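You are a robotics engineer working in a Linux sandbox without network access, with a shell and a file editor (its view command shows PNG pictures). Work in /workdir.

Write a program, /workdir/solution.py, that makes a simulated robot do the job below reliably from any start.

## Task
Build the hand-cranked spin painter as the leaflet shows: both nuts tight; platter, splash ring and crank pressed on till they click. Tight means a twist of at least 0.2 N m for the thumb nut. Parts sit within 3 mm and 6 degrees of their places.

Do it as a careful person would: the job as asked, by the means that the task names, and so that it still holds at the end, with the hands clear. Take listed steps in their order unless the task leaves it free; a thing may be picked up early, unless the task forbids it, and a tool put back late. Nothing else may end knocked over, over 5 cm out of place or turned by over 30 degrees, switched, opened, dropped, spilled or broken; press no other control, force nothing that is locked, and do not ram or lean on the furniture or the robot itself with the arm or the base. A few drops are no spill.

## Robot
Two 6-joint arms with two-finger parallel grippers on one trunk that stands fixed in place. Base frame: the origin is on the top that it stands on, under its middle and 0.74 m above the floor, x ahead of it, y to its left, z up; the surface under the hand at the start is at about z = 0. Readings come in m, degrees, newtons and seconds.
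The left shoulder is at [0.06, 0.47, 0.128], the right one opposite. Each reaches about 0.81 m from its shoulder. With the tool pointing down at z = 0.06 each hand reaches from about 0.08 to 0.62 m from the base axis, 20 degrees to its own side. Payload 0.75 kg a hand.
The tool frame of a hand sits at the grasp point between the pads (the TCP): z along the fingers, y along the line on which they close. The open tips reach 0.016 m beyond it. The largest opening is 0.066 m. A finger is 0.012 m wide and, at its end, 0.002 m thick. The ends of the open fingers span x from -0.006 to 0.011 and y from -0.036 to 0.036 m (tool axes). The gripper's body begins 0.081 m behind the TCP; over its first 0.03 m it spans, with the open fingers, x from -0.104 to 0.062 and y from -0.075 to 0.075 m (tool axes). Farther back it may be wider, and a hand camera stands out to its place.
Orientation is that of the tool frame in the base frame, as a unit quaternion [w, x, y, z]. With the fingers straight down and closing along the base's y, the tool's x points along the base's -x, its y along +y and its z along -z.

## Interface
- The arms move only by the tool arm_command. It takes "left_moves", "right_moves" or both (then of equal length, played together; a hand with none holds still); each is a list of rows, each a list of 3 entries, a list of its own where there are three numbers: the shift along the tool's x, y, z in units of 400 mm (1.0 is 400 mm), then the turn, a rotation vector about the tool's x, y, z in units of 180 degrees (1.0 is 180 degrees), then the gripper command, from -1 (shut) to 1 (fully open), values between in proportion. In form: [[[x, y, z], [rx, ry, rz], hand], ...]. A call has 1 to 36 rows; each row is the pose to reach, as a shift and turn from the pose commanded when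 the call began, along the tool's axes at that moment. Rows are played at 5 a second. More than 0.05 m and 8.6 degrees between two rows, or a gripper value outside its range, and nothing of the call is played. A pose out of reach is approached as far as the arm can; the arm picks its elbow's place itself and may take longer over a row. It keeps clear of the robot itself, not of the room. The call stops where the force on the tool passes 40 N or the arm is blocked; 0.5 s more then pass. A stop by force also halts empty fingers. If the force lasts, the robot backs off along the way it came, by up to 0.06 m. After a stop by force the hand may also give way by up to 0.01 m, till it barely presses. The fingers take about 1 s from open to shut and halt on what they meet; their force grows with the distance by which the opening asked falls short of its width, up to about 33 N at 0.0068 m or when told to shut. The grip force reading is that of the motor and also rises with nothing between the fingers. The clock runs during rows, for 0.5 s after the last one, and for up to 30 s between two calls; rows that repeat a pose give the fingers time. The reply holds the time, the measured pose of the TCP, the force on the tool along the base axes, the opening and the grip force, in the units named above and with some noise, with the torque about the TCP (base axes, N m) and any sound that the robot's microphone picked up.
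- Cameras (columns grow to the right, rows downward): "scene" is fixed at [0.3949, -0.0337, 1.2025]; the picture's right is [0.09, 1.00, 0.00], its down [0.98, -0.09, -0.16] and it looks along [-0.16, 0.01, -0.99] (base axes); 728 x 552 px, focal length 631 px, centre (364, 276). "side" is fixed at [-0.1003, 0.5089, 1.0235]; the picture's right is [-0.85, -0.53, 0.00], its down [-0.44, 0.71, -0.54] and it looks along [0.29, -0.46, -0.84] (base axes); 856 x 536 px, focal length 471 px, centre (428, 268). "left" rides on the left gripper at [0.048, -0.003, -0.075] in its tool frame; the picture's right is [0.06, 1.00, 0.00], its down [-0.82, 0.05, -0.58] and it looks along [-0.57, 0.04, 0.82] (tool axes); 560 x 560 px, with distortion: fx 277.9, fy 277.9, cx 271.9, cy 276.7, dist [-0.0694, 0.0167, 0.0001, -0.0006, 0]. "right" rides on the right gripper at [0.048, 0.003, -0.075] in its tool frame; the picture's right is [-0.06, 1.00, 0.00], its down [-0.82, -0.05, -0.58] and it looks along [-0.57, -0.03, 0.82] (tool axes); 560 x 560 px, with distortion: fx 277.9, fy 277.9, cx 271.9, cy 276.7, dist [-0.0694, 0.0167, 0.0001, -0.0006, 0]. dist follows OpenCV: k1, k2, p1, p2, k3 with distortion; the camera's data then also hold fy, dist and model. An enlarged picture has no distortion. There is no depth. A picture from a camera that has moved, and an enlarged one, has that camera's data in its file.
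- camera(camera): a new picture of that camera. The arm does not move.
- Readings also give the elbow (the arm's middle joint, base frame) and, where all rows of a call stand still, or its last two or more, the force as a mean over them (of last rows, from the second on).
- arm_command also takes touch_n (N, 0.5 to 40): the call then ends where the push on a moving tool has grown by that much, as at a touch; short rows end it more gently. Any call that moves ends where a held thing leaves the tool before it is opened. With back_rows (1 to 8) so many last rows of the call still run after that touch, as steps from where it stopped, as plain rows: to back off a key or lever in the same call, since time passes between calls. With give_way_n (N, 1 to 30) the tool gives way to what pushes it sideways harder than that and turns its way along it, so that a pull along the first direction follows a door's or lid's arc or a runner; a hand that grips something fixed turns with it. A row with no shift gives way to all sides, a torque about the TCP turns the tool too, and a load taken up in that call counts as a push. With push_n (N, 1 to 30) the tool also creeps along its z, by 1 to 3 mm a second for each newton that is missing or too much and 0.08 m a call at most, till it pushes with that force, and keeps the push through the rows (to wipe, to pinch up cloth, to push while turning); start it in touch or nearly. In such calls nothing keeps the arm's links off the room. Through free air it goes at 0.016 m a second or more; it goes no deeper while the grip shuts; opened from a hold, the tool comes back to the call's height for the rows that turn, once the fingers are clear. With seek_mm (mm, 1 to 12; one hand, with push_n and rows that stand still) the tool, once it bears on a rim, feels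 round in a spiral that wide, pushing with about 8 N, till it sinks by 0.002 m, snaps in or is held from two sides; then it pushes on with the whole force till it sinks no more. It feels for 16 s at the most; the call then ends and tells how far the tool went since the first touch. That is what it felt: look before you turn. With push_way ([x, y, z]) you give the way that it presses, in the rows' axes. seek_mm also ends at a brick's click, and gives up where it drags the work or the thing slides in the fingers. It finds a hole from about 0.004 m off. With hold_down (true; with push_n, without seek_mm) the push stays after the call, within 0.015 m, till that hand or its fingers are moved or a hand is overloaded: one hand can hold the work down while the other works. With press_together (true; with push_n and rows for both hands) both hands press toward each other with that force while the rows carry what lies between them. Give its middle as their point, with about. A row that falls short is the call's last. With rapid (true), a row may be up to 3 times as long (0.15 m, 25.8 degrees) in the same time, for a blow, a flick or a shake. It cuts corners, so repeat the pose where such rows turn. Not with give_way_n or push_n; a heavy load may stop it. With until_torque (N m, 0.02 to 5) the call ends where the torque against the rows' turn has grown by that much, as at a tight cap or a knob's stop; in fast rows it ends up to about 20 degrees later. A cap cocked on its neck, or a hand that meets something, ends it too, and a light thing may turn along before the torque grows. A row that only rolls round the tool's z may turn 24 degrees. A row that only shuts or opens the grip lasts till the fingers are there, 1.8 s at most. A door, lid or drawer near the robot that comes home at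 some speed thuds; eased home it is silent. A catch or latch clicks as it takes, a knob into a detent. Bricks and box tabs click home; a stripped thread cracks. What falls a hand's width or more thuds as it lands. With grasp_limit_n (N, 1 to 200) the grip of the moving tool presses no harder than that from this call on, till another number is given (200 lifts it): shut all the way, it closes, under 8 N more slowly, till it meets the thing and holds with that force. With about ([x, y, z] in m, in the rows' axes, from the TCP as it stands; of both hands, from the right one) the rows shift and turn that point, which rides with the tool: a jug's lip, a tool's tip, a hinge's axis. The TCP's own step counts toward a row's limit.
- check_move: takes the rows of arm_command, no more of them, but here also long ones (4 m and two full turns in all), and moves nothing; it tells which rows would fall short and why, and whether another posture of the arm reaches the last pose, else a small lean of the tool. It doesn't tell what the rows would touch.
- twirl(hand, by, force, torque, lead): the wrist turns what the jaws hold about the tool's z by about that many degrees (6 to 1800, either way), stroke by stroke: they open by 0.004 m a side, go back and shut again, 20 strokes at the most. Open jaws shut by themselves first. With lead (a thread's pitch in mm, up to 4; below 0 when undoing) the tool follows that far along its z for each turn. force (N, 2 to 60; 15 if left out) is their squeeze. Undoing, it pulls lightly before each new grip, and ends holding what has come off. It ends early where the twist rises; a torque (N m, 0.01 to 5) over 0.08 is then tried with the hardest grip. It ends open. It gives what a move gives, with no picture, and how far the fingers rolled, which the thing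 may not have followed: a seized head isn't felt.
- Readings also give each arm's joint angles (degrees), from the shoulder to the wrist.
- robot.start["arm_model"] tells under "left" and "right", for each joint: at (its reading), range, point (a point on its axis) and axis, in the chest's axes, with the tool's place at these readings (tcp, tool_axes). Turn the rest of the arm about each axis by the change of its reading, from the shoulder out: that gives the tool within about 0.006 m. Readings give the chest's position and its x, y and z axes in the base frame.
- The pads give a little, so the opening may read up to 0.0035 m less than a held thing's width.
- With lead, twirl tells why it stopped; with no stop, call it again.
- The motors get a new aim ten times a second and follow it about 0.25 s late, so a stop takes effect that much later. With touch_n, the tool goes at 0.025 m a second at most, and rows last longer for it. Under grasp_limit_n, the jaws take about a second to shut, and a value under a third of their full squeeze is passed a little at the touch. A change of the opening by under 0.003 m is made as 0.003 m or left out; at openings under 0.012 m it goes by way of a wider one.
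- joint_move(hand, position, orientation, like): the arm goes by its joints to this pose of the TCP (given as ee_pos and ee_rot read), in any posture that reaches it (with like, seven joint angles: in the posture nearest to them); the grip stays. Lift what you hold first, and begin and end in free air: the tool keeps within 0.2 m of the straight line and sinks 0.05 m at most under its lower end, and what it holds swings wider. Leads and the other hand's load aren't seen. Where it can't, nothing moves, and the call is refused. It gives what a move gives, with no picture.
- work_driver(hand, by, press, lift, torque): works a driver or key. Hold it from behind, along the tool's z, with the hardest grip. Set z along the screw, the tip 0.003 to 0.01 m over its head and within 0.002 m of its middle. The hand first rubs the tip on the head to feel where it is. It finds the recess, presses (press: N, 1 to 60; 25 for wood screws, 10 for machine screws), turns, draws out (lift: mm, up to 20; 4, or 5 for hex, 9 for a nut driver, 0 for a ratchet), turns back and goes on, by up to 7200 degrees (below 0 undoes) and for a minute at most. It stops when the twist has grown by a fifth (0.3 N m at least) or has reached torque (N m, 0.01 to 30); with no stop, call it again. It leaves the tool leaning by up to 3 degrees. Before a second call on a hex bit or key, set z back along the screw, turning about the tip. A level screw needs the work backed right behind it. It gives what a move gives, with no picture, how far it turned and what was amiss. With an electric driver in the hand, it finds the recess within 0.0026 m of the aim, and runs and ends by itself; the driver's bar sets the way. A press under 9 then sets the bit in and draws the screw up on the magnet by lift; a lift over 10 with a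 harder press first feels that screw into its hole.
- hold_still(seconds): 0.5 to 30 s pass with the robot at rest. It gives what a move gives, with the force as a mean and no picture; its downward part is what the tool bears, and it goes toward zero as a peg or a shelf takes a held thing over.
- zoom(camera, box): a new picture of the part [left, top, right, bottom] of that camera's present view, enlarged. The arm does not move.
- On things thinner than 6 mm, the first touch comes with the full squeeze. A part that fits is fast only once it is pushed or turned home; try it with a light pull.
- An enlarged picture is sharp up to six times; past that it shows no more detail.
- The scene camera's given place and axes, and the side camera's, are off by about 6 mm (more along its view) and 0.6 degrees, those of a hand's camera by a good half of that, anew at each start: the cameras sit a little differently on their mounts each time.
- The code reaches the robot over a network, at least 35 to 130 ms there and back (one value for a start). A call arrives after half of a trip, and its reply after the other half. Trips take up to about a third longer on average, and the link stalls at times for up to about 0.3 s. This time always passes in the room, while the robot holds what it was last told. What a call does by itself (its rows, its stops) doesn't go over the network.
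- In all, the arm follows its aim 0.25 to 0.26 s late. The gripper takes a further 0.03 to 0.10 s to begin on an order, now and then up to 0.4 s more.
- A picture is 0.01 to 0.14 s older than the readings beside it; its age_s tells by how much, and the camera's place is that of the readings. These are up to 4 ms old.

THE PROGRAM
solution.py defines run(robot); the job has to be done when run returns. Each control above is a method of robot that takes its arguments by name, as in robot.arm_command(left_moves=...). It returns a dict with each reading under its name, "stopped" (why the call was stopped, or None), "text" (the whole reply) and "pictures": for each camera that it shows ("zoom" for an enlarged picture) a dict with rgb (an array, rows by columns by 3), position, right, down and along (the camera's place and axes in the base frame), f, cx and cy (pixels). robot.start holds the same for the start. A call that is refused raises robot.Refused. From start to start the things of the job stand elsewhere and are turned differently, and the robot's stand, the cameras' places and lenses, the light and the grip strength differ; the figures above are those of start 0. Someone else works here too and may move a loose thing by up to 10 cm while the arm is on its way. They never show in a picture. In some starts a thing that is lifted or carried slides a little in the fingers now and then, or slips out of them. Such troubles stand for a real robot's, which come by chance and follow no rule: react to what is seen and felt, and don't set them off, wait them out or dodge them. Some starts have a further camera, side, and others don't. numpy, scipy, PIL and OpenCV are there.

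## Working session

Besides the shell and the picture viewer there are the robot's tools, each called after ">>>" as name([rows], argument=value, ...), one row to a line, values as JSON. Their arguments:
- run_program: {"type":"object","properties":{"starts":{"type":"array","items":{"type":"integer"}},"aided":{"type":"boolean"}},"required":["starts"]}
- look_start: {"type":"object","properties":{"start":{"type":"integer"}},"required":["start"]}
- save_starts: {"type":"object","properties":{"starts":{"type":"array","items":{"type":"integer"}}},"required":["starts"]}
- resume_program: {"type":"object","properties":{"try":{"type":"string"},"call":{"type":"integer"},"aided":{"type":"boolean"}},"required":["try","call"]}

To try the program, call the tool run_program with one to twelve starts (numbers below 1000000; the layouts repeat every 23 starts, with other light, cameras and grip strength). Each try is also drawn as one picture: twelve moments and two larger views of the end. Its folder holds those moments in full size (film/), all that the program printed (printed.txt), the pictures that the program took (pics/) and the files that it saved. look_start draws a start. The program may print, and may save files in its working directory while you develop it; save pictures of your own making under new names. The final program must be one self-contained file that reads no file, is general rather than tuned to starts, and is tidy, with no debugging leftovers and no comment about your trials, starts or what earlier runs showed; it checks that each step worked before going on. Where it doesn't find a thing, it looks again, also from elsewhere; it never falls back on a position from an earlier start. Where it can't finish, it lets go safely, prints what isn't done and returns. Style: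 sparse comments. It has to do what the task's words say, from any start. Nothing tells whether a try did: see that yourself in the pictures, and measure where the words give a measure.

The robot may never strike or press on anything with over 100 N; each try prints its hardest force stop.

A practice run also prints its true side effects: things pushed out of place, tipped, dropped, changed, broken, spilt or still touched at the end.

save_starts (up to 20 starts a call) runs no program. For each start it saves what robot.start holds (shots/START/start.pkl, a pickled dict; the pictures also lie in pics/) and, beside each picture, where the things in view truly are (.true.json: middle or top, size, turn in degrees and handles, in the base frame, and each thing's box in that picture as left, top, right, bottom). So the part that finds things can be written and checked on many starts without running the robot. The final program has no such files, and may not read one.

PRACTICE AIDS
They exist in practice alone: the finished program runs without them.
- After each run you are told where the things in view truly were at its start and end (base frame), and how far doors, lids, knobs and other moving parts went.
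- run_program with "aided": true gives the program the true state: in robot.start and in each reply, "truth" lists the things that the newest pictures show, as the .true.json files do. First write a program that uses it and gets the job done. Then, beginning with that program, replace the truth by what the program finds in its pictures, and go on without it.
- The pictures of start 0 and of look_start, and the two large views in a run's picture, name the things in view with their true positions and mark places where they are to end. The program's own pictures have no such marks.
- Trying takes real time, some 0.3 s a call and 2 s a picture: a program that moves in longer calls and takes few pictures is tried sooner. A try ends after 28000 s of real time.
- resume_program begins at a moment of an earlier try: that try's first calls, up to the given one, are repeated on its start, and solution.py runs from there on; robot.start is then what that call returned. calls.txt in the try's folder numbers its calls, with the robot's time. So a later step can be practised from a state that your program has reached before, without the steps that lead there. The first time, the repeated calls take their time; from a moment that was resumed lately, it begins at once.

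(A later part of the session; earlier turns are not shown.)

```bash
cd /workdir; cat src/j_build.py
```

```text
# ---------------------------------------------------------------- building

HUB = shift(0.3 * MM, 0, PINCH[2, 3])


def likeliest(misses, play):
    """The best place to try for a hole, from where it was expected, after these places have failed."""
    spots = np.mgrid[-3:3.1:0.25, -3:3.1:0.25, 0:1].reshape(3, -1).T * MM
    belief = np.exp(-norm(spots) / (0.6 * MM))
    for miss in misses:
        belief *= 1.03 - np.exp(-(norm((spots - miss)[:, :2]) / play) ** 4)
    return spots[(np.exp(-(norm(spots[:, None] - spots) / (0.9 * play)) ** 2) @ belief).argmax()]


class Workshop(Handling):
    """Fits the parts one by one."""

    ATTEMPTS = 8

    def __init__(self, robot):
        super().__init__(robot)
        self.tried_seat, self.fastened = None, set()

    def work_solids(self):
        return placed([solid for part in self.work for solid in part.solids], inv(self.part(BASE).T))

    def covers(self):
        """What may hide the work: loose parts, and the one that is in the hand or may be on its seat by now."""
        loose, seat = self.room.solids(*self.work), self.tried_seat
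        if self.held:
            return loose + placed(self.held.kind.solids, self.carried)
        return loose + (placed(seat.kind.solids, self.goal(seat)) if seat else [])

    def move_work(self, T):
        """Notes that the base, with all that is on it, stands at this pose."""
        D = T @ inv(self.part(BASE).T)
        for part in self.work:
            part.T = D @ part.T

    def goal(self, seat):
        base, host = self.part(BASE), self.part(seat.host)
        T = base.T @ seat.at
        T[:2, 3] = (host.T @ seat.at if seat.host in (BASE, BRIDGE) else host.T)[:2, 3]
        if seat.kind is CANVAS:
            T[:3, :3] = host.T[:3, :3]
        if seat.kind in MESHES:
            other = self.part(MESHES[seat.kind])
            phase = wrap(yaw_of(other.T) - yaw_of(base.T), other.kind.period) / other.kind.period
            T = T @ turn(2, np.pi + (0.5 - phase) * seat.kind.period)
        return T

    def find_work(self):
        """Looks for the base far and wide, with the fixed camera."""
        base, solids, covers = self.part(BASE), self.work_solids(), self.covers()
        uv = self.fixed["scene"].project(base.T[:3, 3])
        low = np.clip(uv - 160, 0, self.fixed["scene"].size - 320)
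        picture = self.fixed_view("scene", (*low, *(low + 320)))
        starts = [search(solids, base.T @ turn(2, yaw), picture, shift(*base.T[:3, 3]), np.array([0.12, 0.12, 0, 0, 0, 0]))[0]
                  for yaw in np.arange(-40, 41, 5) * DEG]
        fits = [match(solids, T, picture, [8 * MM, 8 * MM, 0, 0, 0, 4 * DEG], others=placed(covers, T @ inv(base.T)))
                for T in [base.T, *starts]]
        T, score = max(fits, key=lambda fit: fit[1] - 0.05 * (fit is not fits[0]))
        dbg('find_work', six(difference(T, base.T)), '%.2f %.2f' % (score, fits[0][1]))
        if score > 0.4:
            self.move_work(T)

    def track(self, seat, least=0.0):
        """Measures where the work stands now, for it slides easily. A smaller move than `least` is ignored."""
        picture, fits, base = self.hand_view(self.active), [], self.part(BASE)
        pivot, others = shift(*self.goal(seat)[:3, 3]), self.covers()
        for reach, swing in ((6 * MM, 1.5 * DEG), (25 * MM, 6 * DEG)):
            fits.append(match(self.work_solids(), base.T, picture, [reach, reach, 0, 0, 0, swing], pivot, others))
            if fits[-1][1] > 0.55:
                break
        T, score = max(fits, key=lambda fit: fit[1])
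        if score < 0.4:
            raise Failed("the base was not where it had been seen")
        if norm(difference(T @ inv(base.T) @ pivot, pivot)[:3]) >= least:
            self.move_work(T)

    def sight(self, seat):
        """Measures the pin or rim that takes this seat's part."""
        self.track(seat)
        if seat.kind is BRIDGE:
            return
        host, board = self.part(seat.host), seat.host in (BASE, BRIDGE)
        mouth = self.goal(seat)[:3, 3] + seat.depth * UP
        pegs = [solid for solid in host.kind.solids[board:] if norm((host.T @ solid.at)[:2, 3] - mouth[:2]) < 3 * MM]
        picture = self.hand_view(self.active, mouth, 20 * MM + host.kind.radius * (seat.host in (PLATTER, TUB)))
        swing = 0 if board else min(host.kind.period / 2, 45 * DEG if seat.kind is CANVAS else 4 * DEG)
        T, score = match(pegs, host.T, picture, [2.5 * MM, 2.5 * MM, 0, 0, 0, swing], others=self.room.solids(host))
        dbg('sight', six(difference(T, host.T)), '%.2f' % score)
        if score < 0.35:
            raise Failed(f"the place of the {seat.kind.name} is not seen")
        if seat.host is BASE:
            self.move_work(T)
        else:
            host.T = T
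        if seat.kind in MESHES:
            other = self.part(MESHES[seat.kind])
            other.T = match(other.kind.solids, other.T, self.close_up(other.kind, other.T, 5 * MM),
                            [MM, MM, 0, 0, 0, other.kind.period / 2], others=self.room.solids(other))[0]

    def upright(self, goal):
        """The tool's pose that holds the part where it is, but turned as at the goal."""
        return frame(goal[:3, :3], self.carried[:3, 3]) @ inv(self.hold)

    def wiggle(self, goal, size):
        """Works the held part to and fro in several directions, bearing down lightly."""
        arm, kind, middle = self.active, self.held.kind, shift(*self.carried[:3, 3])
        outward = arm.outward(middle[:3, 3])
        sway = 2.5 * MM / kind.radius * (kind.period > 0)
        strokes = [np.r_[4 * MM * np.cos(a) * outward + 6 * MM * np.sin(a) * np.cross(UP, outward), 0, 0, sway * s]
                   for a, s in zip(np.array([0, 90, 45, 135]) * DEG, (0, 0, 1, -1))]
        steps = [size * k * stroke for stroke in strokes for k in (1, 1, -1, -1, 1, 1, -1, -1)] + [np.zeros(6)]
        q = arm.joints(np.array([nudge(middle, step) @ self.upright(goal) for step in steps]))
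        arm.play(arm.rows(arm.lead(q, 0) + arm.give(self.hold, -4.5 * UP), arm.aim))

    def sink(self, goal, height):
        """Slides the held part down to a height over its seat, wiggling it where it catches."""
        for size in (0, 0.8, 1.0, 1.3, 1.0, 1.5):
            if size:
                self.wiggle(goal, size)
                dbg('wiggled', size, six(difference(self.carried, goal)), self.active.force)
            self.lower(np.r_[self.carried[:2, 3], goal[2, 3] + height], 4 * MM, 4 + 3 * size)
            self.feel()
            dbg('sunk', '%.1f' % (height / MM), six(difference(self.carried, goal)), '%.1f' % (excess(self.held.kind, self.carried, goal) / MM - height / MM), self.active.force)
            if excess(self.held.kind, self.carried, goal) < height + 2.8 * MM:
                return
        raise Failed(f"the {self.held.kind.name} does not go down")

    def enter(self, seat, tool):
        """Sets the held part on its pin, trying elsewhere where it meets the rim. Returns the pose to go on to."""
        kind, misses = seat.kind, []
        leeway = (0.6 if kind.radius > 0.06 else 1.2) * DEG
        goal = self.carry(self.goal(seat), tool, self.room.rise(self.held, self.goal(seat)), leeway)
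        for attempt in range(8):
            if kind is not TUB:  # The tub hides the work from the camera.
                self.track(seat, (0.7 if attempt else 1.2) * MM)
            goal = equivalent(kind, self.goal(seat), goal)
            aim = goal[:3, 3] + likeliest(misses, seat.play)
            self.approach(aim + (seat.depth + 2 * MM) * UP, self.hold, 0.8 * MM)
            for wiggling in (False, True):
                if wiggling:
                    self.wiggle(goal, 0.8)
                    aim[:2] = self.carried[:2, 3]
                self.lower(aim + max(seat.depth - 4.5 * MM, MM) * UP, 2.2 * MM, 3.0)
                self.feel()
                height = excess(kind, self.carried, goal)
                dbg('peck' + 'W' * wiggling, (aim - goal[:3, 3])[:2] / MM, six(difference(self.carried, goal)), '%.1f' % ((height - seat.depth) / MM), self.active.force)
                if height < max(seat.depth - 2.4 * MM, 4 * MM):
                    return goal
                if not wiggling:
                    misses.append(self.carried[:3, 3] - goal[:3, 3])
                if kind is RING or height > seat.depth + (1.2 if attempt else -0.5) * MM:
                    break
            self.lift(11 * MM)
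            self.feel()
            if norm(difference(goal, self.carried)[3:]) > 1.3 * leeway:
                goal = self.carry(goal, tool, seat.depth + 14 * MM, leeway)
        raise Failed(f"the {kind.name} does not go on")

    def press(self, joints):
        """Bears down ever harder, in the posture that `joints` gives, until something clicks."""
        arm = self.active
        arm.sounds.clear()
        for force in (6, 10, 14, 18, 22, 26, 30, 33, 36, 46):
            reply = arm.play(np.linspace(arm.aim, arm.bear(joints(), PINCH, -force * UP), 4)[1:])
            dbg('   press', force, (arm.tool() @ PINCH)[:3, 3] / MM, arm.force, arm.width)
            if reply["stopped"] or arm.sounds:
                break
        arm.relax()
        return bool(arm.sounds)

    def stand_over(self, T, period, tools, rise, opening, skip=()):
        """Brings the better placed hand over a pose, ready to take one of these tool poses on it."""
        room, best = self.room, (Stance(60, None, None), None)
        for arm, G in itertools.product(self.arms.values(), tools):
            options = stances(arm, spun(T, period) @ G, rise)
            if stance := best_stance(room, arm, options, opening, room.obstacles(*skip), best[0].cost):
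                best = stance, arm
        stance, arm = best
        if arm is None:
            raise Failed("no hand can get there")
        room.tried.append(stance.tool)
        self.go(arm, stance.hover, opening)

    def press_ring(self, seat, ring):
        """The ring only snaps under a push through its middle, so the open fingers wedge into its opening."""
        top, middle = shift(z=RING.height) @ flat(*ring.T[:3, 3], yaw_of(self.part(CANVAS).T)), shift(2.5 * MM)
        self.stand_over(top, CANVAS.period, [tool_pose((0, 0, 0), 0) @ inv(middle)], 35 * MM, Arm.OPEN, [ring])
        arm = self.active
        ring.T, score = match(RING.solids, ring.T, self.close_up(RING, ring.T, 10 * MM), [4 * MM, 4 * MM, 0, 0, 0, 0])
        if score < 0.4:
            raise Failed("the splash ring is not seen on the tub")
        point = ring.T[:3, 3] + RING.height * UP
        self.approach(point, middle, MM)
        for depth in np.arange(2, 12, 2) * MM:
            if arm.force[2] < 5:
                arm.glide(point - depth * UP, middle)
                dbg('   down', ((arm.tool() @ middle)[:3, 3] - point) / MM, arm.force, arm.width)
        clicked = arm.force[2] > 3 and self.press(lambda: arm.q)
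        arm.play([arm.aim] * 2, arm.opening(Arm.OPEN - 7 * MM))
        self.lift(45 * MM)
        return clicked

    def regrip(self, nut, hub):
        """Opens, turns the hand back as far as it goes and takes the nut again. Returns the wrist's own drag."""
        arm = self.active
        arm.play([arm.aim], arm.opening(GRIPS[NUT][0].opening))
        arm.anchor()
        arm.roll(-140 * DEG, 22 * DEG)
        drag = -arm.twist
        T, score = match(NUT.solids, nut.T, self.close_up(NUT, nut.T, 6 * MM), [6 * MM, 6 * MM, 2 * MM, 0, 0, 15 * DEG])
        dbg('nut', pose(T), '%.2f' % score, 'hub', (arm.tool() @ hub)[:3, 3] / MM, '%.2f' % arm.twist)
        if score < 0.3:
            raise Failed("the thumb nut is not seen on its post")
        self.move_work(shift(*(T - nut.T)[:2, 3]) @ self.part(BASE).T)
        nut.T, point = T, np.r_[T[:2, 3], 66 * MM]
        if np.any(abs((arm.tool() @ hub)[:3, 3] - point) > np.array([1.2, 1.2, 2]) * MM):
            arm.glide(point + 8 * MM * UP, hub)
            self.approach(point, hub, MM)
        arm.play([arm.lead(arm.q, 0)] * 3, -1.0, grasp_limit_n=200)
        dbg('  gripped', (arm.tool() @ hub)[:3, 3] / MM, arm.width, '%.2f' % arm.twist, arm.force)
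        if not GRIPS[NUT][0].fits(arm.width):
            raise Failed("the fingers missed the thumb nut")
        return drag

    def tighten(self, enough):
        """Turns on, a little at a time, and returns the greatest twist that the wrist gave."""
        arm, twists = self.active, [0.0]
        while len(twists) < 11 and np.mean(twists[-2:]) < enough and arm.aim[5] < 160 * DEG:
            arm.roll(arm.aim[5] + 4 * DEG, 22 * DEG)
            twists.append(arm.twist)
        arm.roll(arm.q[5], 22 * DEG)
        dbg('tighten', np.array(twists), arm.width)
        return np.convolve(twists, (0.5, 0.5)).max()

    def screw(self, seat, nut):
        """Runs the nut down its post stroke by stroke, and tightens it."""
        arm, grip, drags, borne = self.active, GRIPS[NUT][0], [], None
        if (arm.tool() @ PINCH)[2, 3] > nut.T[2, 3] + NUT.height:
            self.stand_over(nut.T, 0, [tool_pose((0, 0, 3 * MM), 0) @ inv(HUB)], HOVER, grip.opening, [nut])
            arm = self.active
        for _ in range(18):
            drags.append(self.regrip(nut, HUB if borne is None else shift(MM) @ HUB))
            if borne is None:
                start = arm.q[5]
                borne = [] if arm.roll(155 * DEG, 12 * DEG, until_torque=0.12)["stopped"] else None
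                nut.T = shift(z=-1.25 * MM * (arm.q[5] - start) / (2 * np.pi)) @ nut.T
                dbg('stroke', '%.0f %.2f' % ((arm.q[5] - start) / DEG, arm.twist), arm.force, arm.width)
                continue
            drag = max(0.05, np.median(drags))
            borne.append(self.tighten(drag + 0.32) - drag)
            if max(borne) > (0.29 if len(borne) < 3 else 0.23):
                break
            if borne[-1] < 0.1:
                borne = None
        arm.play([arm.aim] * 2, arm.opening(grip.opening))
        self.lift(HOVER + NUT.height)
        return max(borne or [0]) > 0.23

    def spot(self, seat):
        """Looks for a part on or over a seat. Returns its pose and how well the picture agrees."""
        kind = seat.kind
        self.track(seat)
        goal, others = self.goal(seat), [solid for part in self.work for solid in part.solids]
        tilt, spin = 3 * DEG * (kind.radius > 0.035), min(kind.period / 2, 15 * DEG if kind is not PLATTER else 45 * DEG)
        picture = self.close_up(kind, shift(z=seat.depth / 2) @ goal, 10 * MM + seat.depth / 2)
        fits = []
        for height in np.arange(0, seat.depth + 3 * MM, 8 * MM):
            fits.append(match(kind.solids, shift(z=height) @ goal, picture, [MM, MM, 5 * MM, tilt, tilt, spin], others=others))
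            if fits[0][1] > 0.6:
                break
        T, score = max(fits, key=lambda fit: fit[1] - 0.08 * (fit is not fits[0]))
        dbg('check', kind.name, six(difference(T, equivalent(kind, goal, T))), '%.2f %.2f' % (score, colour_share(kind, T, picture, others)), 'excess %.1f' % (excess(kind, T, goal) / MM))
        return T, score * (colour_share(kind, T, picture, others) > 0.2)

    def seated(self, seat, looking=False):
        """The part that is on a seat's pin, if any; looks from other sides where the first view leaves doubt."""
        kind, goal, grip, views = seat.kind, self.goal(seat), GRIPS[seat.kind][0], []
        self.room.parts = [part for part in self.room.parts if part.fitted or part.kind is not kind
                           or norm(part.T[:2, 3] - goal[:2, 3]) > 15 * MM and part.T[2, 3] < 30 * MM]
        for k in range(3):
            if k or not looking:
                rise = pick_rise(kind, goal, grip.tools[0]) + seat.depth
                self.stand_over(goal, seat.period, grip.tools, rise, grip.opening)
            views.append(self.spot(seat))
            if views[-1][1] > 0.55:
                break
        T, score = max(views, key=lambda view: view[1])
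        if score > 0.45:
            self.room.parts.append(Part(kind, T, 2.0))
            return self.room.parts[-1]
        return None

    def plan(self, seat, stray=None):
        """The next carry: straight to the seat, or by way of a free spot where that spares an awkward reach."""
        room, arms, goals = self.room, self.arms.values(), spun(self.goal(seat), seat.period)
        fitted = sum(part.kind is seat.kind for part in self.work)
        self.search({seat.kind: fitted + 1}, 0.55)
        loose = [part for part in room.parts if part.kind is seat.kind and not part.fitted]
        loose = sorted(loose, key=lambda part: -part.score)[:KIT[seat.kind] - fitted]
        loose = [stray] if stray else [part for part in loose if part.score > SURE] or loose
        plans = [plan for part in loose if (plan := plan_carry(room, arms, part, part.T, goals, seat))]
        best = min(plans, key=lambda plan: plan.cost, default=None)
        bound = best.cost - (25 if seat.kind in (WASHER, BRIDGE) else 4) if best else 60
        if bound > 0:
            best = next(filter(None, (plan_relay(room, arms, part, goals, seat, bound) for part in loose)), best)
        if best is None or best.cost > 34:
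            bound = 80 if best is None else best.cost
            fallen = [part for part in loose if not upright(part.T)]
            best = next(filter(None, (plan_turn(room, arms, part, goals, seat, bound) for part in fallen)), best)
        if best is None:
            raise Failed(f"no hand can bring the {seat.kind.name}" if loose else f"the {seat.kind.name} is not found")
        dbg('plan', seat.kind.name, pose(best.part.T), 'direct' if best.seat else 'relay ' + pose(best.goal), best.arm.side, '%.1f %.1f %.1f' % (best.cost, best.pick.cost, best.place.cost), (best.arm.joints(best.pick.tool) / DEG).round(), (best.arm.joints(best.place.tool) / DEG).round())
        room.tried += [best.pick.tool, best.place.tool]
        return best

    def bring(self, seat, stray):
        """Fetches a part, or takes the one that is caught over the seat, and slides it home."""
        kind = seat.kind
        for _ in range(4):
            if (plan := self.plan(seat, stray)).seat:
                break
            self.take(plan)
            self.set_down(plan.goal, plan.place.tool)
        else:
            raise Failed(f"the {kind.name} cannot be brought into reach")
        if norm(plan.part.T[:2, 3] - self.goal(seat)[:2, 3]) > 15 * MM:
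            self.go(plan.arm, plan.place.hover, plan.grip.opening)
            self.sight(seat)
        self.take(plan)
        self.tried_seat = seat
        goal = self.enter(seat, plan.place.tool)
        if kind not in (NUT, RING):
            self.sink(goal, MM + max(0.0, 2 * MM - plan.grip.height))
        if kind in (PLATTER, CRANK) and self.press(lambda: plan.arm.joints(self.upright(goal))):
            self.fastened.add(seat)
        self.release(self.carried if kind is NUT else goal, self.room.rise(plan.part, goal))

    def home(self, seat, part):
        """Whether a part is as far on as it gets before it is screwed or wedged down."""
        off = difference(part.T, equivalent(part.kind, self.goal(seat), part.T))
        if part.kind is NUT:
            return off[2] < 10 * MM
        pressed = part.kind not in (PLATTER, CRANK) or seat in self.fastened
        return seat in self.fastened or pressed and excess(part.kind, part.T, self.goal(seat)) < 2.6 * MM

    def fit(self, seat):
        kind = seat.kind
        part = self.seated(seat) if self.tried_seat is seat else None
        if not (part and self.home(seat, part)):
            self.bring(seat, part)
            part = self.seated(seat, looking=True)
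            if not (part and self.home(seat, part)):
                raise Failed(f"the {kind.name} is not on its seat")
        if kind in (NUT, RING) and seat not in self.fastened:
            if not (self.screw if kind is NUT else self.press_ring)(seat, part):
                raise Failed(f"the {kind.name} is not fast")
            self.fastened.add(seat)
            part = self.seated(seat, looking=True)
            if not part or excess(kind, part.T, self.goal(seat)) > 2.6 * MM:
                self.fastened.remove(seat)
                raise Failed(f"the {kind.name} is not all the way down")
        part.T, part.fitted = flat(*part.T[:2, 3], self.goal(seat)[2, 3], yaw_of(part.T)), True
        self.tried_seat = None

    def regroup(self, seat):
        """After a step has failed: frees the hand, steps back and takes stock again."""
        self.upset.add(seat.kind)
        self.free_hand()
        self.park()
        self.find_work()
        for part in self.room.parts:
            part.score = max(0.85 * part.score, 1.05 * SURE * (part.score > SURE))
        self.room.parts = [part for part in self.room.parts if part.fitted or part.score > 0.3]
        self.take_stock(self.overview(), [*{later.kind for later in SEATS[SEATS.index(seat):]}, WASHER_REST])

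    def persist(self, seat):
        self.room.tried = []
        for attempt in range(self.ATTEMPTS):
            try:
                if attempt:
                    self.regroup(seat)
                return self.fit(seat)
            except (*TROUBLES, self.robot.Refused) as trouble:
                dbg('TROUBLE', trouble, '' if isinstance(trouble, Failed) else traceback.format_exc())
                print(f"{seat.kind.name}: {trouble}")
        raise Failed(f"the {seat.kind.name} could not be fitted")

    def withdraw(self):
        """Puts down what the hand still holds and takes the arm clear of the work."""
        for _ in range(3):
            with contextlib.suppress(*TROUBLES, self.robot.Refused):
                self.free_hand()
                return self.park()
        print("The hand could not be taken clear.")
```

```bash
cd /workdir/dev; cat s3.py; cat lib.py; cat mk.py; cat mainslip.py; cat main.py; cat ed.py; cat final.py; cat mkfinal.py
```

```text
import sys; sys.path.insert(0,'/workdir/dev')
from lib import *
CASES={'a':('049_start32','4',356,[],4),'b':('049_start33','4',473,[633,757,883],4),'c':('049_start46','5',347,[708],5),
 'd':('049_start47','14',1491,[1507,1510,1513],14),'e':('049_start47','8',720,[748,816],8),'f':('049_start47','12',1209,[1224,1239,1329,1420],12),'g':('049_start49','9',737,[769],9)}
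ims=[]
for c in sys.argv[1]:
    run,ck,a,calls,k=CASES[c]; ws=loadck(run,ck); seat=SEATS[k]; kind=seat.kind; t=time.time(); ws.upset.add(kind)
    ws.room.parts.remove(max([p for p in ws.room.parts if p.kind is kind and not p.fitted],key=lambda p:p.score))
    pics=[p for p in shots(run,ws,a+3,a+20) if p.source in ws.fixed]
    ws.take_stock(pics,[*{later.kind for later in SEATS[k:]},WASHER_REST])
    print('==',c,kind.name,len(pics),'%.0f s'%(time.time()-t))
    loose=sorted([p for p in ws.room.parts if p.kind is kind and not p.fitted],key=lambda p:-p.score)
    for p in loose: print('  ',pose(p.T),'%.2f'%p.score,'perched'*p.perched)
    ws.search=lambda *a:None; ws.room.tried=[]
    try: ws.plan(seat)
    except Failed as e: print(e)
    fits=loadfits(run) if calls else None; T=loose[0].T; ws.room.parts.remove(loose[0])
    for call in calls:
        p=[f for f in fits if f['picture'].call==call][0]['picture']
        part=Part(kind,T); ws.room.parts.append(part); ws.close_up=lambda *a:p
        try: ws.inspect(part)
        except Failed as e: print('   ',e)
        if part in ws.room.parts: ws.room.parts.remove(part)
        sc=300/p.rgb.shape[1]; ims.append(label(overlay(p,part.solids,(),sc,im=cv2.resize(p.rgb,None,fx=sc,fy=sc)),str(call)))
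    del fits
mont(ims,'/workdir/v/f.png',5)
import sys, glob, json, pickle, os
from PIL import Image
for _f in sorted(glob.glob('/workdir/src/*.py')): exec(compile(open(_f).read(), _f, 'exec'))
np.set_printoptions(precision=2, suppress=True, linewidth=220)
def loadpic(f, source=None):
    d = json.load(open(f[:-4] + '.json')); d['rgb'] = np.array(Image.open(f).convert('RGB')); return d
class FakeRobot:
    def __init__(s, run):
        s.start, s.log = pickle.load(open(run + '/log.pkl', 'rb'))
        s.start['pictures'] = {f.split('_')[-1][:-4]: loadpic(f) for f in glob.glob(run + '/pics/000_*.png')}
def picfiles(run):
    return [f for f in sorted(glob.glob(run + '/pics/*.png'), key=lambda f: int(f.split('/')[-1].split('_')[0])) if not f.split('/')[-1].startswith('000_')]
from mont import mont
def unpack(d):
    p = Picture.__new__(Picture); p.__dict__.update(d); return p
def loadviews(run):
    out, arms = pickle.load(open(run + '/views.pkl', 'rb'))
    return [(n, unpack(d)) for n, d in out], arms
def replay(run, n=None):
    """pictures of a run, in order, with joints"""
    rb = FakeRobot(run); arms = {s: Arm(rb, s) for s in ('left', 'right')}; fs = iter(picfiles(run)); out = []; last = rb.start
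    for i, (name, kw, r) in enumerate(rb.log):
        if name in ('camera', 'zoom'):
            p = Picture(loadpic(next(fs)), kw['camera']); p.call = i + 1
            if p.source in arms:
                a = arms[p.source]; p.joints = a.solve(p.given @ inv(a.mount)); p.masks = placed(fingers(last[p.source + '_grip_width']), inv(a.mount))
            out.append(p)
            if n and len(out) >= n: break
        else: last = r
    return rb, arms, out
def overlay(p,solids,others=(),scale=1,col=(0,255,255),im=None):
    if im is None: im=cv2.resize(p.rgb,None,fx=scale,fy=scale,interpolation=cv2.INTER_CUBIC)
    pts,_=outline(list(solids),p,others)
    for u in p.project(pts): cv2.circle(im,tuple(np.round(((u+.5)*scale-.5)*16).astype(int)),13,col,-1,cv2.LINE_AA,4)
    return im
KINDS=[*KIT,WASHER_REST,BRIDGE_REST]
dbg=print
KN={k.name:k for k in KINDS}; KN['spinner base']=BASE
def truth_pose(t):
    return flat(t['centre'][0],t['centre'][1],t['foot_top_z'][0],t['yaw']*DEG)
def loadpics(run):
    out=[]
    for d in pickle.load(open(run+'/pics.pkl','rb')):
        p=unpack(d); p.masks=getattr(p,'masks',[]); out.append(p)
    return out
def crop(p,at,r,size=200):
    uv=p.project(np.array(at)); h=p.f*r/norm(np.array(at)-p.eye); s=size/(2*h)
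    return cv2.warpAffine(p.rgb,np.float32([[s,0,size/2-s*uv[0]],[0,s,size/2-s*uv[1]]]),(size,size),flags=cv2.INTER_CUBIC)
def label(im,t):
    im=im.copy(); cv2.putText(im,t,(2,12),0,0.42,(0,0,0),3); cv2.putText(im,t,(2,12),0,0.42,(255,255,0),1); return im
def show(run,kind,T,r=None):
    ims=[]
    for k,p in enumerate(loadpics(run)):
        if in_sight(p,T[None,:3,3].copy(),[])[0]:
            U,sc=judge(kind,T,p,0.008); pts=np.concatenate([apply(U@s.at,s.core) for s in kind.coloured])
            t=np.median(sample(p.tones,p.project(pts)),0)-p.table
            ims.append(label(crop(p,T[:3,3],r or kind.radius*1.8),'%d %.2f %.2f|%.1f %.2f %.2f'%(k,sc,colour_share(kind,U,p),t.mean(),t[0]-t[1],t[1]-t[2])))
    return ims
exec(open('/workdir/dev/devwrap.py').read().split('_pic_init')[0]); dbg=print
def picfile(run, call):
    return None
def loadfits(run):
    run='/workdir/runs/'+run
    fits=loads(open(run+'/fits.pkl','rb').read()); files=picfiles(run)
    npic=max(f['picture'].no for f in fits)
    log=pickle.load(open(run+'/log.pkl','rb'))[1]; total=sum(n in('camera','zoom') for n,_,_ in log)
    for f in fits:
        p=f['picture']
        if p.rgb is None:
            p.file=files[len(files)-total+p.no-1]; p.rgb=np.array(Image.open(p.file).convert('RGB')); p.__dict__.pop('tones',None)
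    return fits
def viewfits(run, ids, out='v/f.png', cols=3, size=500, plain=False):
    fits=loadfits(run); ims=[]
    for i in ids:
        f=fits[i]; p=f['picture']; sc=size/p.rgb.shape[1]
        im=cv2.resize(p.rgb,None,fx=sc,fy=sc,interpolation=cv2.INTER_AREA if sc<1 else cv2.INTER_CUBIC)
        if not plain: im=overlay(p,placed(f['solids'],f['out'][0]),f['others'],sc,im=im)
        ims.append(label(im,'%d %s %.2f'%(i,f['by'][0],f['out'][1])))
    mont(ims,'/workdir/'+out,min(cols,len(ims)))
def loadck(run, tag):
    return loads(open(sorted(glob.glob(f'/workdir/runs/{run}/ck_{tag}_*.pkl'))[0],'rb').read())
def plot(series, title='', xr=(-1,1), yr=(-2,2), size=(380,300)):
    im=np.full((size[1],size[0],3),255,np.uint8); X=lambda x:int((x-xr[0])/(xr[1]-xr[0])*size[0]); Y=lambda y:int((yr[1]-y)/(yr[1]-yr[0])*size[1])
    for k in np.linspace(0,1,5):
        x=xr[0]+k*(xr[1]-xr[0]); y=yr[0]+k*(yr[1]-yr[0]); cv2.line(im,(X(x),0),(X(x),size[1]),(200,)*3); cv2.line(im,(0,Y(y)),(size[0],Y(y)),(200,)*3)
    for (xs,ys),col in zip(series,((255,0,0),(0,0,255),(0,160,0),(200,130,0),(0,0,0),(200,0,200))):
        for x,y in zip(xs,ys): cv2.circle(im,(X(np.clip(x,*xr)),Y(np.clip(y,*yr))),2,col,-1)
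    cv2.putText(im,f'{title} x{xr} y{yr}',(3,12),0,0.4,(0,0,0)); return im
class Knob(Round): pass
def shots(run, ws, first, last):
    """The pictures of these calls, posed with the calibration of a checkpoint."""
    d='/workdir/runs/'+run; log=pickle.load(open(d+'/log.pkl','rb'))[1]; files=picfiles(d)
    total=sum(n in('camera','zoom') for n,_,_ in log); fs=iter(files[len(files)-total:]); out=[]
    class R:
        def camera(s,camera): return {'pictures':{camera:s.data}}
        def zoom(s,camera,box): return {'pictures':{'zoom':s.data}}
    rb=ws.robot=R()
    for a in ws.arms.values(): a.robot=rb
    for i,(name,kw,r) in enumerate(log[:last]):
        if name in('camera','zoom'):
            f=next(fs)
            if i+1<first: continue
            rb.data=loadpic(f); c=kw['camera']
            if c in ws.arms: p=ws.arms[c].look(kw.get('box')); p.table=ws.tones[c]
            else: p=ws.fixed_view(c,kw.get('box'))
            p.call=i+1; out.append(p)
        elif i+1>first-30:
            for a in ws.arms.values():
                if a.side+'_ee_pos' in r: a.read(r)
    return out
"""mk.py [last] | mk.py last run first [main]"""
import sys, glob, base64
a=sys.argv[1:]; last=int(a[0]) if a else 18
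head="STATE, CALL, FIRST, LAST = None, 0, 0, %d\n"%last
if len(a)>2:
    f=sorted(glob.glob(f'/workdir/runs/{a[1]}/ck_{a[2]}_*.pkl'))[0]; call=int(f[:-4].split('_')[-1])
    head="STATE, CALL, FIRST, LAST = %r, %d, %d, %d\n"%(base64.b64encode(open(f,'rb').read()).decode(),call,int(a[2].rstrip('abc')),last); print('resume',a[1],'call',call)
import os; main=os.environ.get("M","main")
open('/workdir/solution.py','w').write(''.join(open(f).read() for f in sorted(glob.glob('/workdir/src/*.py')))+open('/workdir/dev/devwrap.py').read()+head+open(f'/workdir/dev/{main}.py').read())

_SEAT, _PLAN, _WS, _LEFT = [None], {}, [None], [None]
_getattr = Recorder.__getattr__
def _slipattr(s, name):
    call = _getattr(s, name)
    if name != 'arm_command': return call
    def wrapped(**kw):
        ws = _WS[0]
        if not (ws and ws.held and _SEAT[0] in _PLAN): return call(**kw)
        key = [k for k in kw if k.endswith('_moves')][0]; rows = kw[key]
        if _PLAN[_SEAT[0]] >= len(rows):
            _PLAN[_SEAT[0]] -= len(rows); return call(**kw)
        k = _PLAN.pop(_SEAT[0]); wide = ws.active.opening(min(ws.active.width + 0.008, 0.066))
        rows = rows[:k] + [[a, b, wide] for a, b, _ in (rows[k:] + rows[-1:] * 2)[:3]]
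        call(**{key: rows[-36:]})
        r = call(**{key: [[[0, 0, 0], [0, 0, 0], wide]] * 4})
        if ws.active.tool(ws.active.q)[2, 3] > -1: r = call(**{key: [[[0, 0, 0], [0, 0, 0], -1.0]] * 3})
        ws.active.read(r); dbg('INJECT slip', ws.held.kind.name, pose(ws.carried), r[ws.active.side + '_grip_width'])
        return {**r, 'stopped': 'slip', 'text': 'the held thing left the tool'}
    return wrapped
Recorder.__getattr__ = _slipattr

def _flip(ws):
    room, arms = ws.room, ws.arms.values()
    part = max([p for p in room.parts if p.kind is NUT and not p.fitted], key=lambda p: p.score)
    for rest in (NUT.falls[0], NUT.falls[2]):
        plans = [plan_carry(room, arms, part, part.T, spun(T, NUT.period), None, 60) for spot in free_spots(room, arms, part)[::2]
                 for T in spun(shift(*spot), 45 * DEG) @ rest]
        plans = sorted(filter(None, plans), key=lambda p: p.cost)
        if rest is NUT.falls[0]:
            plans = [p for p in plans[:12] if plan_carry(room, arms, part, p.goal, spun(flat(*p.goal[:2, 3]) @ NUT.falls[2], 0), None, 40)]
        if not plans: return dbg('INJECT flip impossible')
        ws.take(plans[0]); ws.set_down(plans[0].goal, plans[0].place.tool)
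    dbg('INJECT flipped', pose(part.T)); part.T = flat(*part.T[:2, 3]); ws.upset.add(NUT)

def run(robot):
    seed = int(abs(robot.start['left_ee_pos'][0] * 1e4 + robot.start['right_ee_pos'][1] * 1e6 + robot.start['pictures']['scene']['f'] * 1e3))
    rng = np.random.default_rng(seed)
    robot = Recorder(robot); t = time.time(); k = -1
    if rng.random() < 0.4: robot.start = {**robot.start, "pictures": {k: v for k, v in robot.start["pictures"].items() if k != "side"}}
    for k in rng.choice(18, 7, replace=False): _PLAN[int(k)] = int(rng.integers(2, 22))
    dbg('INJECT plan', _PLAN, list(robot.start['pictures']))
    try:
        ws = _WS[0] = Workshop(robot); ws.prepare(); ws.ATTEMPTS = 6
        for p in ws.room.parts: dbg(p.kind.name, pose(p.T), round(p.score, 2))
        for k in range(18):
            if k == 12 and 11 not in _PLAN and FLIP:
                _SEAT[0] = None
                try: _flip(ws)
                except Failed as e: dbg('INJECT flip failed', e); ws.regroup(SEATS[k])
            _SEAT[0] = k
            checkpoint(ws, k); dbg('==== seat', k, SEATS[k].kind.name, 'real', round(time.time() - t), 'clock', robot.t)
            try: ws.persist(SEATS[k])
            except Failed:
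                print('GAVE UP', k); dbg('GAVE UP'); ws.withdraw(); ws.tried_seat = None; checkpoint(ws, 'g%d' % k)
                if k in (3, 4, 5, 8): raise
        checkpoint(ws, 18); ws.withdraw(); ws.overview(); print('done', robot.t, round(time.time() - t))
    except Exception:
        dbg(traceback.format_exc()); print(k, traceback.format_exc()[-80:]); checkpoint(ws, 'x')
    finally:
        robot.save()
FLIP = True

def run(robot):
    robot = Recorder(robot); t = time.time(); k = -1
    try:
        if STATE:
            ws = loads(base64.b64decode(STATE)); robot.n = CALL
        else:
            ws = Workshop(robot); ws.prepare()
            for p in ws.room.parts: dbg(p.kind.name, pose(p.T), round(p.score, 2))
        for k in range(FIRST, LAST):
            checkpoint(ws, k); dbg('==== seat', k, SEATS[k].kind.name, 'real', round(time.time() - t), 'clock', robot.t)
            try: ws.persist(SEATS[k])
            except Failed:
                print('GAVE UP', k); dbg('GAVE UP'); ws.free_hand()
                if k < 9: raise
        checkpoint(ws, LAST); ws.withdraw(); ws.overview(); print('done', robot.t, round(time.time() - t))
    except Exception:
        dbg(traceback.format_exc()); print(k, traceback.format_exc()[-80:]); checkpoint(ws, 'x')
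    finally:
        robot.save()
def sub(f, a, b):
    f='/workdir/src/'+f; s=open(f).read(); assert s.count(a)==1, (f, a[:50], s.count(a)); open(f,'w').write(s.replace(a,b))
def between(f, a, b, new):
    f='/workdir/src/'+f; s=open(f).read(); i=s.index(a); j=s.index(b,i) if b else len(s); open(f,'w').write(s[:i]+new+s[j:])


def run(robot):
    workshop, todo = Workshop(robot), list(SEATS)
    try:
        workshop.prepare()
        while todo:
            workshop.persist(todo[0])
            todo.pop(0)
    except (*TROUBLES, robot.Refused) as trouble:
        print(f"Stopped, as {trouble}. Not fitted: {', '.join(seat.kind.name for seat in todo)}.")
    workshop.withdraw()
import glob, re, ast
s=''.join(open(f).read() for f in sorted(glob.glob('/workdir/src/*.py')))+open('/workdir/dev/final.py').read()
s=''.join(l for l in s.splitlines(True) if not l.lstrip().startswith('dbg('))
assert 'dbg' not in s
ast.parse(s); open('/workdir/solution.py','w').write(s); print(len(s.splitlines()), max(map(len,s.splitlines())))
```

```bash
cd /workdir/dev; cat s1.py; cat vf.py; cat devwrap.py; cat fuzz.py; nproc; free -g
```

```text
import sys; sys.path.insert(0,'/workdir/dev')
from lib import *
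CASES={'a':('049_start32','g4',356,454,MEDIUM_GEAR),'b':('049_start33','g4',473,590,MEDIUM_GEAR),'c':('049_start46','g5',347,465,LARGE_GEAR),
 'd':('049_start47','g14',1491,1589,PLATTER),'e':('049_start47','9',720,744,BRIDGE),'f':('049_start47','g12',1209,1327,NUT),'g':('049_start49','g10',817,985,WASHER)}
for c in sys.argv[1]:
    run,ck,a,b,kind=CASES[c]; ws=loadck(run,ck); t=time.time()
    if kind is BRIDGE: ws.room.parts=[p for p in ws.room.parts if p.kind is not BRIDGE]
    parts=[p for p in ws.room.parts if p.fitted or p.kind is not kind and p.score>0.6]
    pics=shots(run,ws,a,b); relief=Relief(parts); screens=[s for p in ws.work for s in p.solids]; t1=time.time()
    seen=[]
    for p in pics:
        for s in sightings(p,[kind],{kind},screens,relief): seen.append((*s,p))
    print(c,kind.name,len(pics),'pictures %.0f %.0f s'%(t1-t,time.time()-t1))
    done=[]
    for k,T,s in ranked([s[:3] for s in seen]):
        if any(alike(k,T,U) for U in done): continue
        done.append(T); p=[x[3] for x in seen if x[1] is T][0]
        print('  ',pose(T),'%.2f'%s,'own %.2f'%[x[2] for x in seen if x[1] is T][0],p.source,p.call,'perched'*k.perched(T))
        if len(done)>4: break
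import sys; sys.path.insert(0,'/workdir/dev')
from lib import *
a=sys.argv[1:]
viewfits(a[0],[int(x) for x in a[1].split(',')],cols=int(a[2]) if len(a)>2 else 3,size=int(a[3]) if len(a)>3 else 500,plain=len(a)>4)

import pickle, time, sys, os, io, base64, zlib, traceback
np.set_printoptions(precision=2, suppress=True, linewidth=220)
_LOGF = None
_R = None
def dbg(*a):
    global _LOGF
    if _LOGF is None: _LOGF = open('dbg.txt', 'w')
    print(f'{_R.n if _R else 0:4d}', *a, file=_LOGF, flush=True)
def pose(T): return '[%.1f %.1f %.1f | %.1f tilt %.1f]' % (*(T[:3, 3] / MM), yaw_of(T) / DEG, np.arccos(np.clip(T[2, 2], -1, 1)) / DEG)
def six(d): return '(%.2f %.2f %.2f | %.2f %.2f %.2f)' % (*(d[:3] / MM), *(d[3:] / DEG))
def _named():
    out = {'K:' + k: v for k, v in globals().items() if isinstance(v, Kind)}
    out.update({'S:%d' % i: s for i, s in enumerate(SEATS)})
    out.update({'G:%s:%d' % (k.name, i): g for k, gs in GRIPS.items() for i, g in enumerate(gs)})
    out.update({'C:' + k: v for k, v in globals().items() if isinstance(v, type) and v.__module__ == Kind.__module__})
    out['robot'] = _R
    return out
def dumps(obj):
    ids = {id(v): k for k, v in _named().items() if v is not None}
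    class P(pickle.Pickler):
        def persistent_id(s, o):
            if isinstance(o, np.ndarray) and o.ndim == 3 and o.shape[0] > 200 and o.shape[1] > 200: return 'none'
            return ids.get(id(o))
    f = io.BytesIO(); P(f).dump(obj); return zlib.compress(f.getvalue())
def loads(b):
    named = _named()
    class U(pickle.Unpickler):
        def persistent_load(s, k): return named.get(k)
    return U(io.BytesIO(zlib.decompress(b))).load()
class Recorder:
    def __init__(s, robot):
        global _R
        _R = s
        s._r, s.start, s.Refused, s.log, s.n, s.npic = robot, robot.start, robot.Refused, [], 0, 0
        s.t = 0; s.fits = []; s.truths = []
    def __getattr__(s, name):
        def call(**kw):
            s.n += 1
            r = getattr(s._r, name)(**kw)
            s.t = r.get('time', s.t)
            if name in ('camera', 'zoom'):
                s.npic += 1
                if 'truth' in r: s.truths.append((s.n, s.npic, r['truth']))
            s.log.append((name, kw, {k: v for k, v in r.items() if k not in ('pictures', 'truth')}))
            ex = [x for x in r['text'].split('\n') if not x.startswith(('left_', 'right_', 'chest', 'time', 'left joints', 'right joints', 'taken', 'hardest', 'stops so')) and 'of its own' not in x]
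            if ex and name not in ('camera', 'zoom', 'check_move'): dbg(f'   [{name}]', ' | '.join(ex)[:400])
            return r
        return call
    def save(s):
        pickle.dump(({k: v for k, v in s.start.items() if k != 'pictures'}, s.log), open('log.pkl', 'wb'))
        pickle.dump(s.truths, open('truths.pkl', 'wb'))
        open('fits.pkl', 'wb').write(dumps(s.fits))
def checkpoint(ws, tag):
    views, links = ws.calibration.views, ws.calibration.links
    ws.calibration.views, ws.calibration.links = [], []
    open(f'ck_{tag}_{_R.n}.pkl', 'wb').write(dumps(ws))
    ws.calibration.views, ws.calibration.links = views, links
_pic_init = Picture.__init__
def _pi(self, *a):
    _pic_init(self, *a); self.no = _R.npic if _R else 0; self.call = _R.n if _R else 0
Picture.__init__ = _pi
_match = match
def match(solids, T, picture, spread, pivot=None, others=()):
    out = _match(solids, T, picture, spread, pivot, others)
    f = sys._getframe(1); names = []
    while f: names.append(f.f_code.co_name); f = f.f_back
    if _R and 'sightings' not in names:
        bare = copy.copy(picture); bare.rgb = None; bare.__dict__.pop('tones', None)
        if 'find_work' in names: return out
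        _R.fits.append(dict(by=names[:3], solids=solids, T=T, picture=bare, spread=spread, pivot=pivot, others=others, out=out))
        dbg('      fit', len(_R.fits) - 1, names[0] if names[0] != 'judge' else names[1], 'pic', picture.no, six(difference(out[0], T)), '%.2f' % out[1])
    return out
"""fuzz.py run ck seed [rate]: runs the building code on a kinematic stand-in, with random troubles, to shake out exceptions"""
import sys
exec(open('/workdir/dev/lib.py').read())
run, ck, seed = sys.argv[1], sys.argv[2], int(sys.argv[3]); RATE = float(sys.argv[4]) if len(sys.argv) > 4 else 0.01
rng = np.random.default_rng(seed); VERB = os.environ.get('V')
def dbg(*a):
    if VERB or str(a[0]).startswith('TROUBLE'): print(*a, [f.name for f in traceback.extract_tb(a[1].__traceback__)][1:] if str(a[0]).startswith('TROUBLE') else '')
class Mock:
    class Refused(Exception): pass
    def __init__(s): s.n = 0; s.start = FakeRobot('/workdir/runs/' + run).start
    def bind(s, ws):
        s.ws = ws; s.aim = {k: a.aim.copy() for k, a in ws.arms.items()}; s.q = {k: a.q.copy() for k, a in ws.arms.items()}; s.w = {k: 0.066 for k in ws.arms}; s.want = 0.02
    def reply(s, **more):
        r = dict(stopped=None, time=0, text='')
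        for k, a in s.ws.arms.items():
            T = a.chain(s.q[k])[-1]; fn = sys._getframe(); names = []
            while fn: names.append(fn.f_code.co_name); fn = fn.f_back
            r.update({k + '_ee_pos': T[:3, 3], k + '_ee_rot': np.roll(Rotation.from_matrix(T[:3, :3]).as_quat(), 1), k + '_joint angles': np.insert(s.q[k] * a.signs / DEG, 2, 0),
                      k + '_grip_width': s.w[k], k + '_force': [0, 0, 12.0 * (rng.random() < (0.5 if 'press_ring' == names[4] else RATE))], k + '_grasp_force': 30, k + '_ft_torque': [0, 0, 0.45 * ('tighten' in names) * (rng.random() < 0.7)]})
        if 'press' in names and rng.random() < 0.25: r['heard'] = 'click'
        r.update(more); return r
    def arm_command(s, left_moves=None, right_moves=None, **o):
        s.n += 1; k = 'left' if left_moves else 'right'; a = s.ws.arms[k]; rows = left_moves or right_moves; assert 1 <= len(rows) <= 36
        Ds = [twist([*np.array(r[0]) * 0.4, *np.array(r[1]) * np.pi]) for r in rows]
        for A, B in zip([np.eye(4)] + Ds, Ds):
            d = inv(A) @ B; rv = rotvec(d); roll = norm(rv[:2]) < 1e-3 and norm(d[:3, 3]) < 1e-4
            if norm(d[:3, 3]) > 0.05 or norm(rv) > (24 if roll else 8.6) * DEG: print('ROW TOO LONG', norm(d[:3, 3]), norm(rv) / DEG, [f.name for f in traceback.extract_stack()[-5:-1]]); raise s.Refused('row')
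        T0 = a.chain(s.aim[k])[-1]
        for D in Ds:
            s.aim[k] = a.solve(T0 @ D); pull = s.aim[k] - a.lead(s.q[k], 0); b = a.friction(s.q[k]); s.q[k] = s.q[k] + pull - pull.clip(-b, b)
        g = (rows[-1][2] + 1) * 0.033
        if g > 1e-4: s.w[k] = g
        elif s.w[k] > s.want: s.w[k] = s.want - 0.001
        if g < 1e-4 and rng.random() < RATE / 5: s.w[k] = 0.0
        stop = ('until_torque' in o and rng.random() < 0.3) or rng.random() < RATE / 10
        if stop: s.aim[k] = s.q[k].copy()
        return s.reply(stopped='torque' if stop else None)
    def joint_move(s, hand, position, orientation):
        a = s.ws.arms[hand]; s.aim[hand] = a.solve(frame(Rotation.from_quat(np.roll(orientation, -1)).as_matrix(), position)); return s.reply()
    def pic(s, camera):
        s.n += 1
        if camera in s.ws.arms: a = s.ws.arms[camera]; T = a.chain(s.q[camera])[-1] @ a.mount
        else: T = s.ws.fixed[camera].given
        return dict(rgb=np.zeros((560, 560, 3), np.uint8), f=278., cx=280., cy=280., right=T[:3, 0], down=T[:3, 1], along=T[:3, 2], position=T[:3, 3])
    def camera(s, camera): return dict(pictures={camera: s.pic(camera)})
    def zoom(s, camera, box): return dict(pictures={'zoom': s.pic(camera)})
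_R = rb = Mock(); ws = loadck(run, ck); rb.bind(ws); ws.calibration.add = lambda p: None; ws.missed = getattr(ws, "missed", [])
fresh = Workshop(rb); fresh.__dict__.update(ws.__dict__); ws = fresh; rb.ws = ws
for k, v in vars(Room(ws.arms.values())).items(): ws.room.__dict__.setdefault(k, v)
homes = [(p.kind, p.T.copy()) for p in ws.room.parts]
def match(solids, T, picture, spread, pivot=None, others=()):
    outline(placed(solids, T), picture, others)
    return nudge(shift(*T[:3, 3]), np.array(spread) * 0.05 * rng.normal(size=6)) @ T, 0.2 if rng.random() < RATE else 0.8
def search(solids, T, *a): return T, 0.5, None
def colour_share(*a): return 0.9
def sightings(picture, kinds, upset, screens):
    for kind in kinds:
        for k, T in [h for h in homes if h[0] is kind]: yield k, T.copy(), 0.8
_take = Workshop.take
def take(self, plan): rb.want = plan.grip.width; return _take(self, plan)
Workshop.take = take
t = time.time(); ws.ATTEMPTS = 9
if hasattr(ws, 'build') and os.environ.get('B'): ws.build()
else:
  for k, seat in enumerate(SEATS):
    if k < int(ck): continue
    n = rb.n
    try: ws.persist(seat)
    except Failed as e: print('GAVE UP', k, e); break
    print('seat', k, rb.n - n, round(time.time() - t), flush=True)
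2
               total        used        free      shared  buff/cache   available
Mem:               3           0           3           0           0           3
Swap:              0           0           0
```

```bash
cd /workdir/dev; time python s3.py d; grep -n "INJECT slip" ../runs/049_start47/dbg.txt
```

```text
== d platter 11 22 s
   [289.0 97.4 73.4 | 93.0 tilt 40.2] 1.22 perched
   [130.9 116.4 17.2 | 63.2 tilt 1.7] 0.57 perched
   [297.7 189.1 52.5 | 89.8 tilt 2.8] 0.43 perched
no hand can bring the platter
inspect platter [284.0 94.8 71.5 | 13.1 tilt 24.4] 0.47 0.90 0.28 86
    the platter lies otherwise than it had seemed
inspect platter [286.9 93.7 70.4 | 88.4 tilt 26.8] 0.38 0.87 0.38 77
    the platter was not where it had been seen
inspect platter [283.6 97.1 73.7 | 90.4 tilt 20.1] 0.34 0.75 0.34 80
    the platter was not where it had been seen
103:  81 INJECT slip axle collar [304.3 102.8 78.2 | 30.1 tilt 1.0] 0.0
298: 199 INJECT slip axle collar [304.8 -26.0 86.1 | -16.2 tilt 0.3] 0.0
543: 403 INJECT slip large gear [377.8 -221.7 62.2 | 0.4 tilt 1.6] 0.0
673: 531 INJECT slip long spacer [358.0 -341.3 116.2 | 25.1 tilt 0.2] 0.0
966: 718 INJECT slip bridge plate [303.5 41.1 100.2 | -90.6 tilt 0.6] 0.0
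1629:1207 INJECT slip thumb nut [210.8 -71.5 118.1 | 107.0 tilt 134.3] 0.0
1874:1489 INJECT slip platter [302.0 102.2 99.8 | 0.4 tilt 0.4] 0.0
real	1m1.917s
user	1m19.381s
sys	0m0.921s
```

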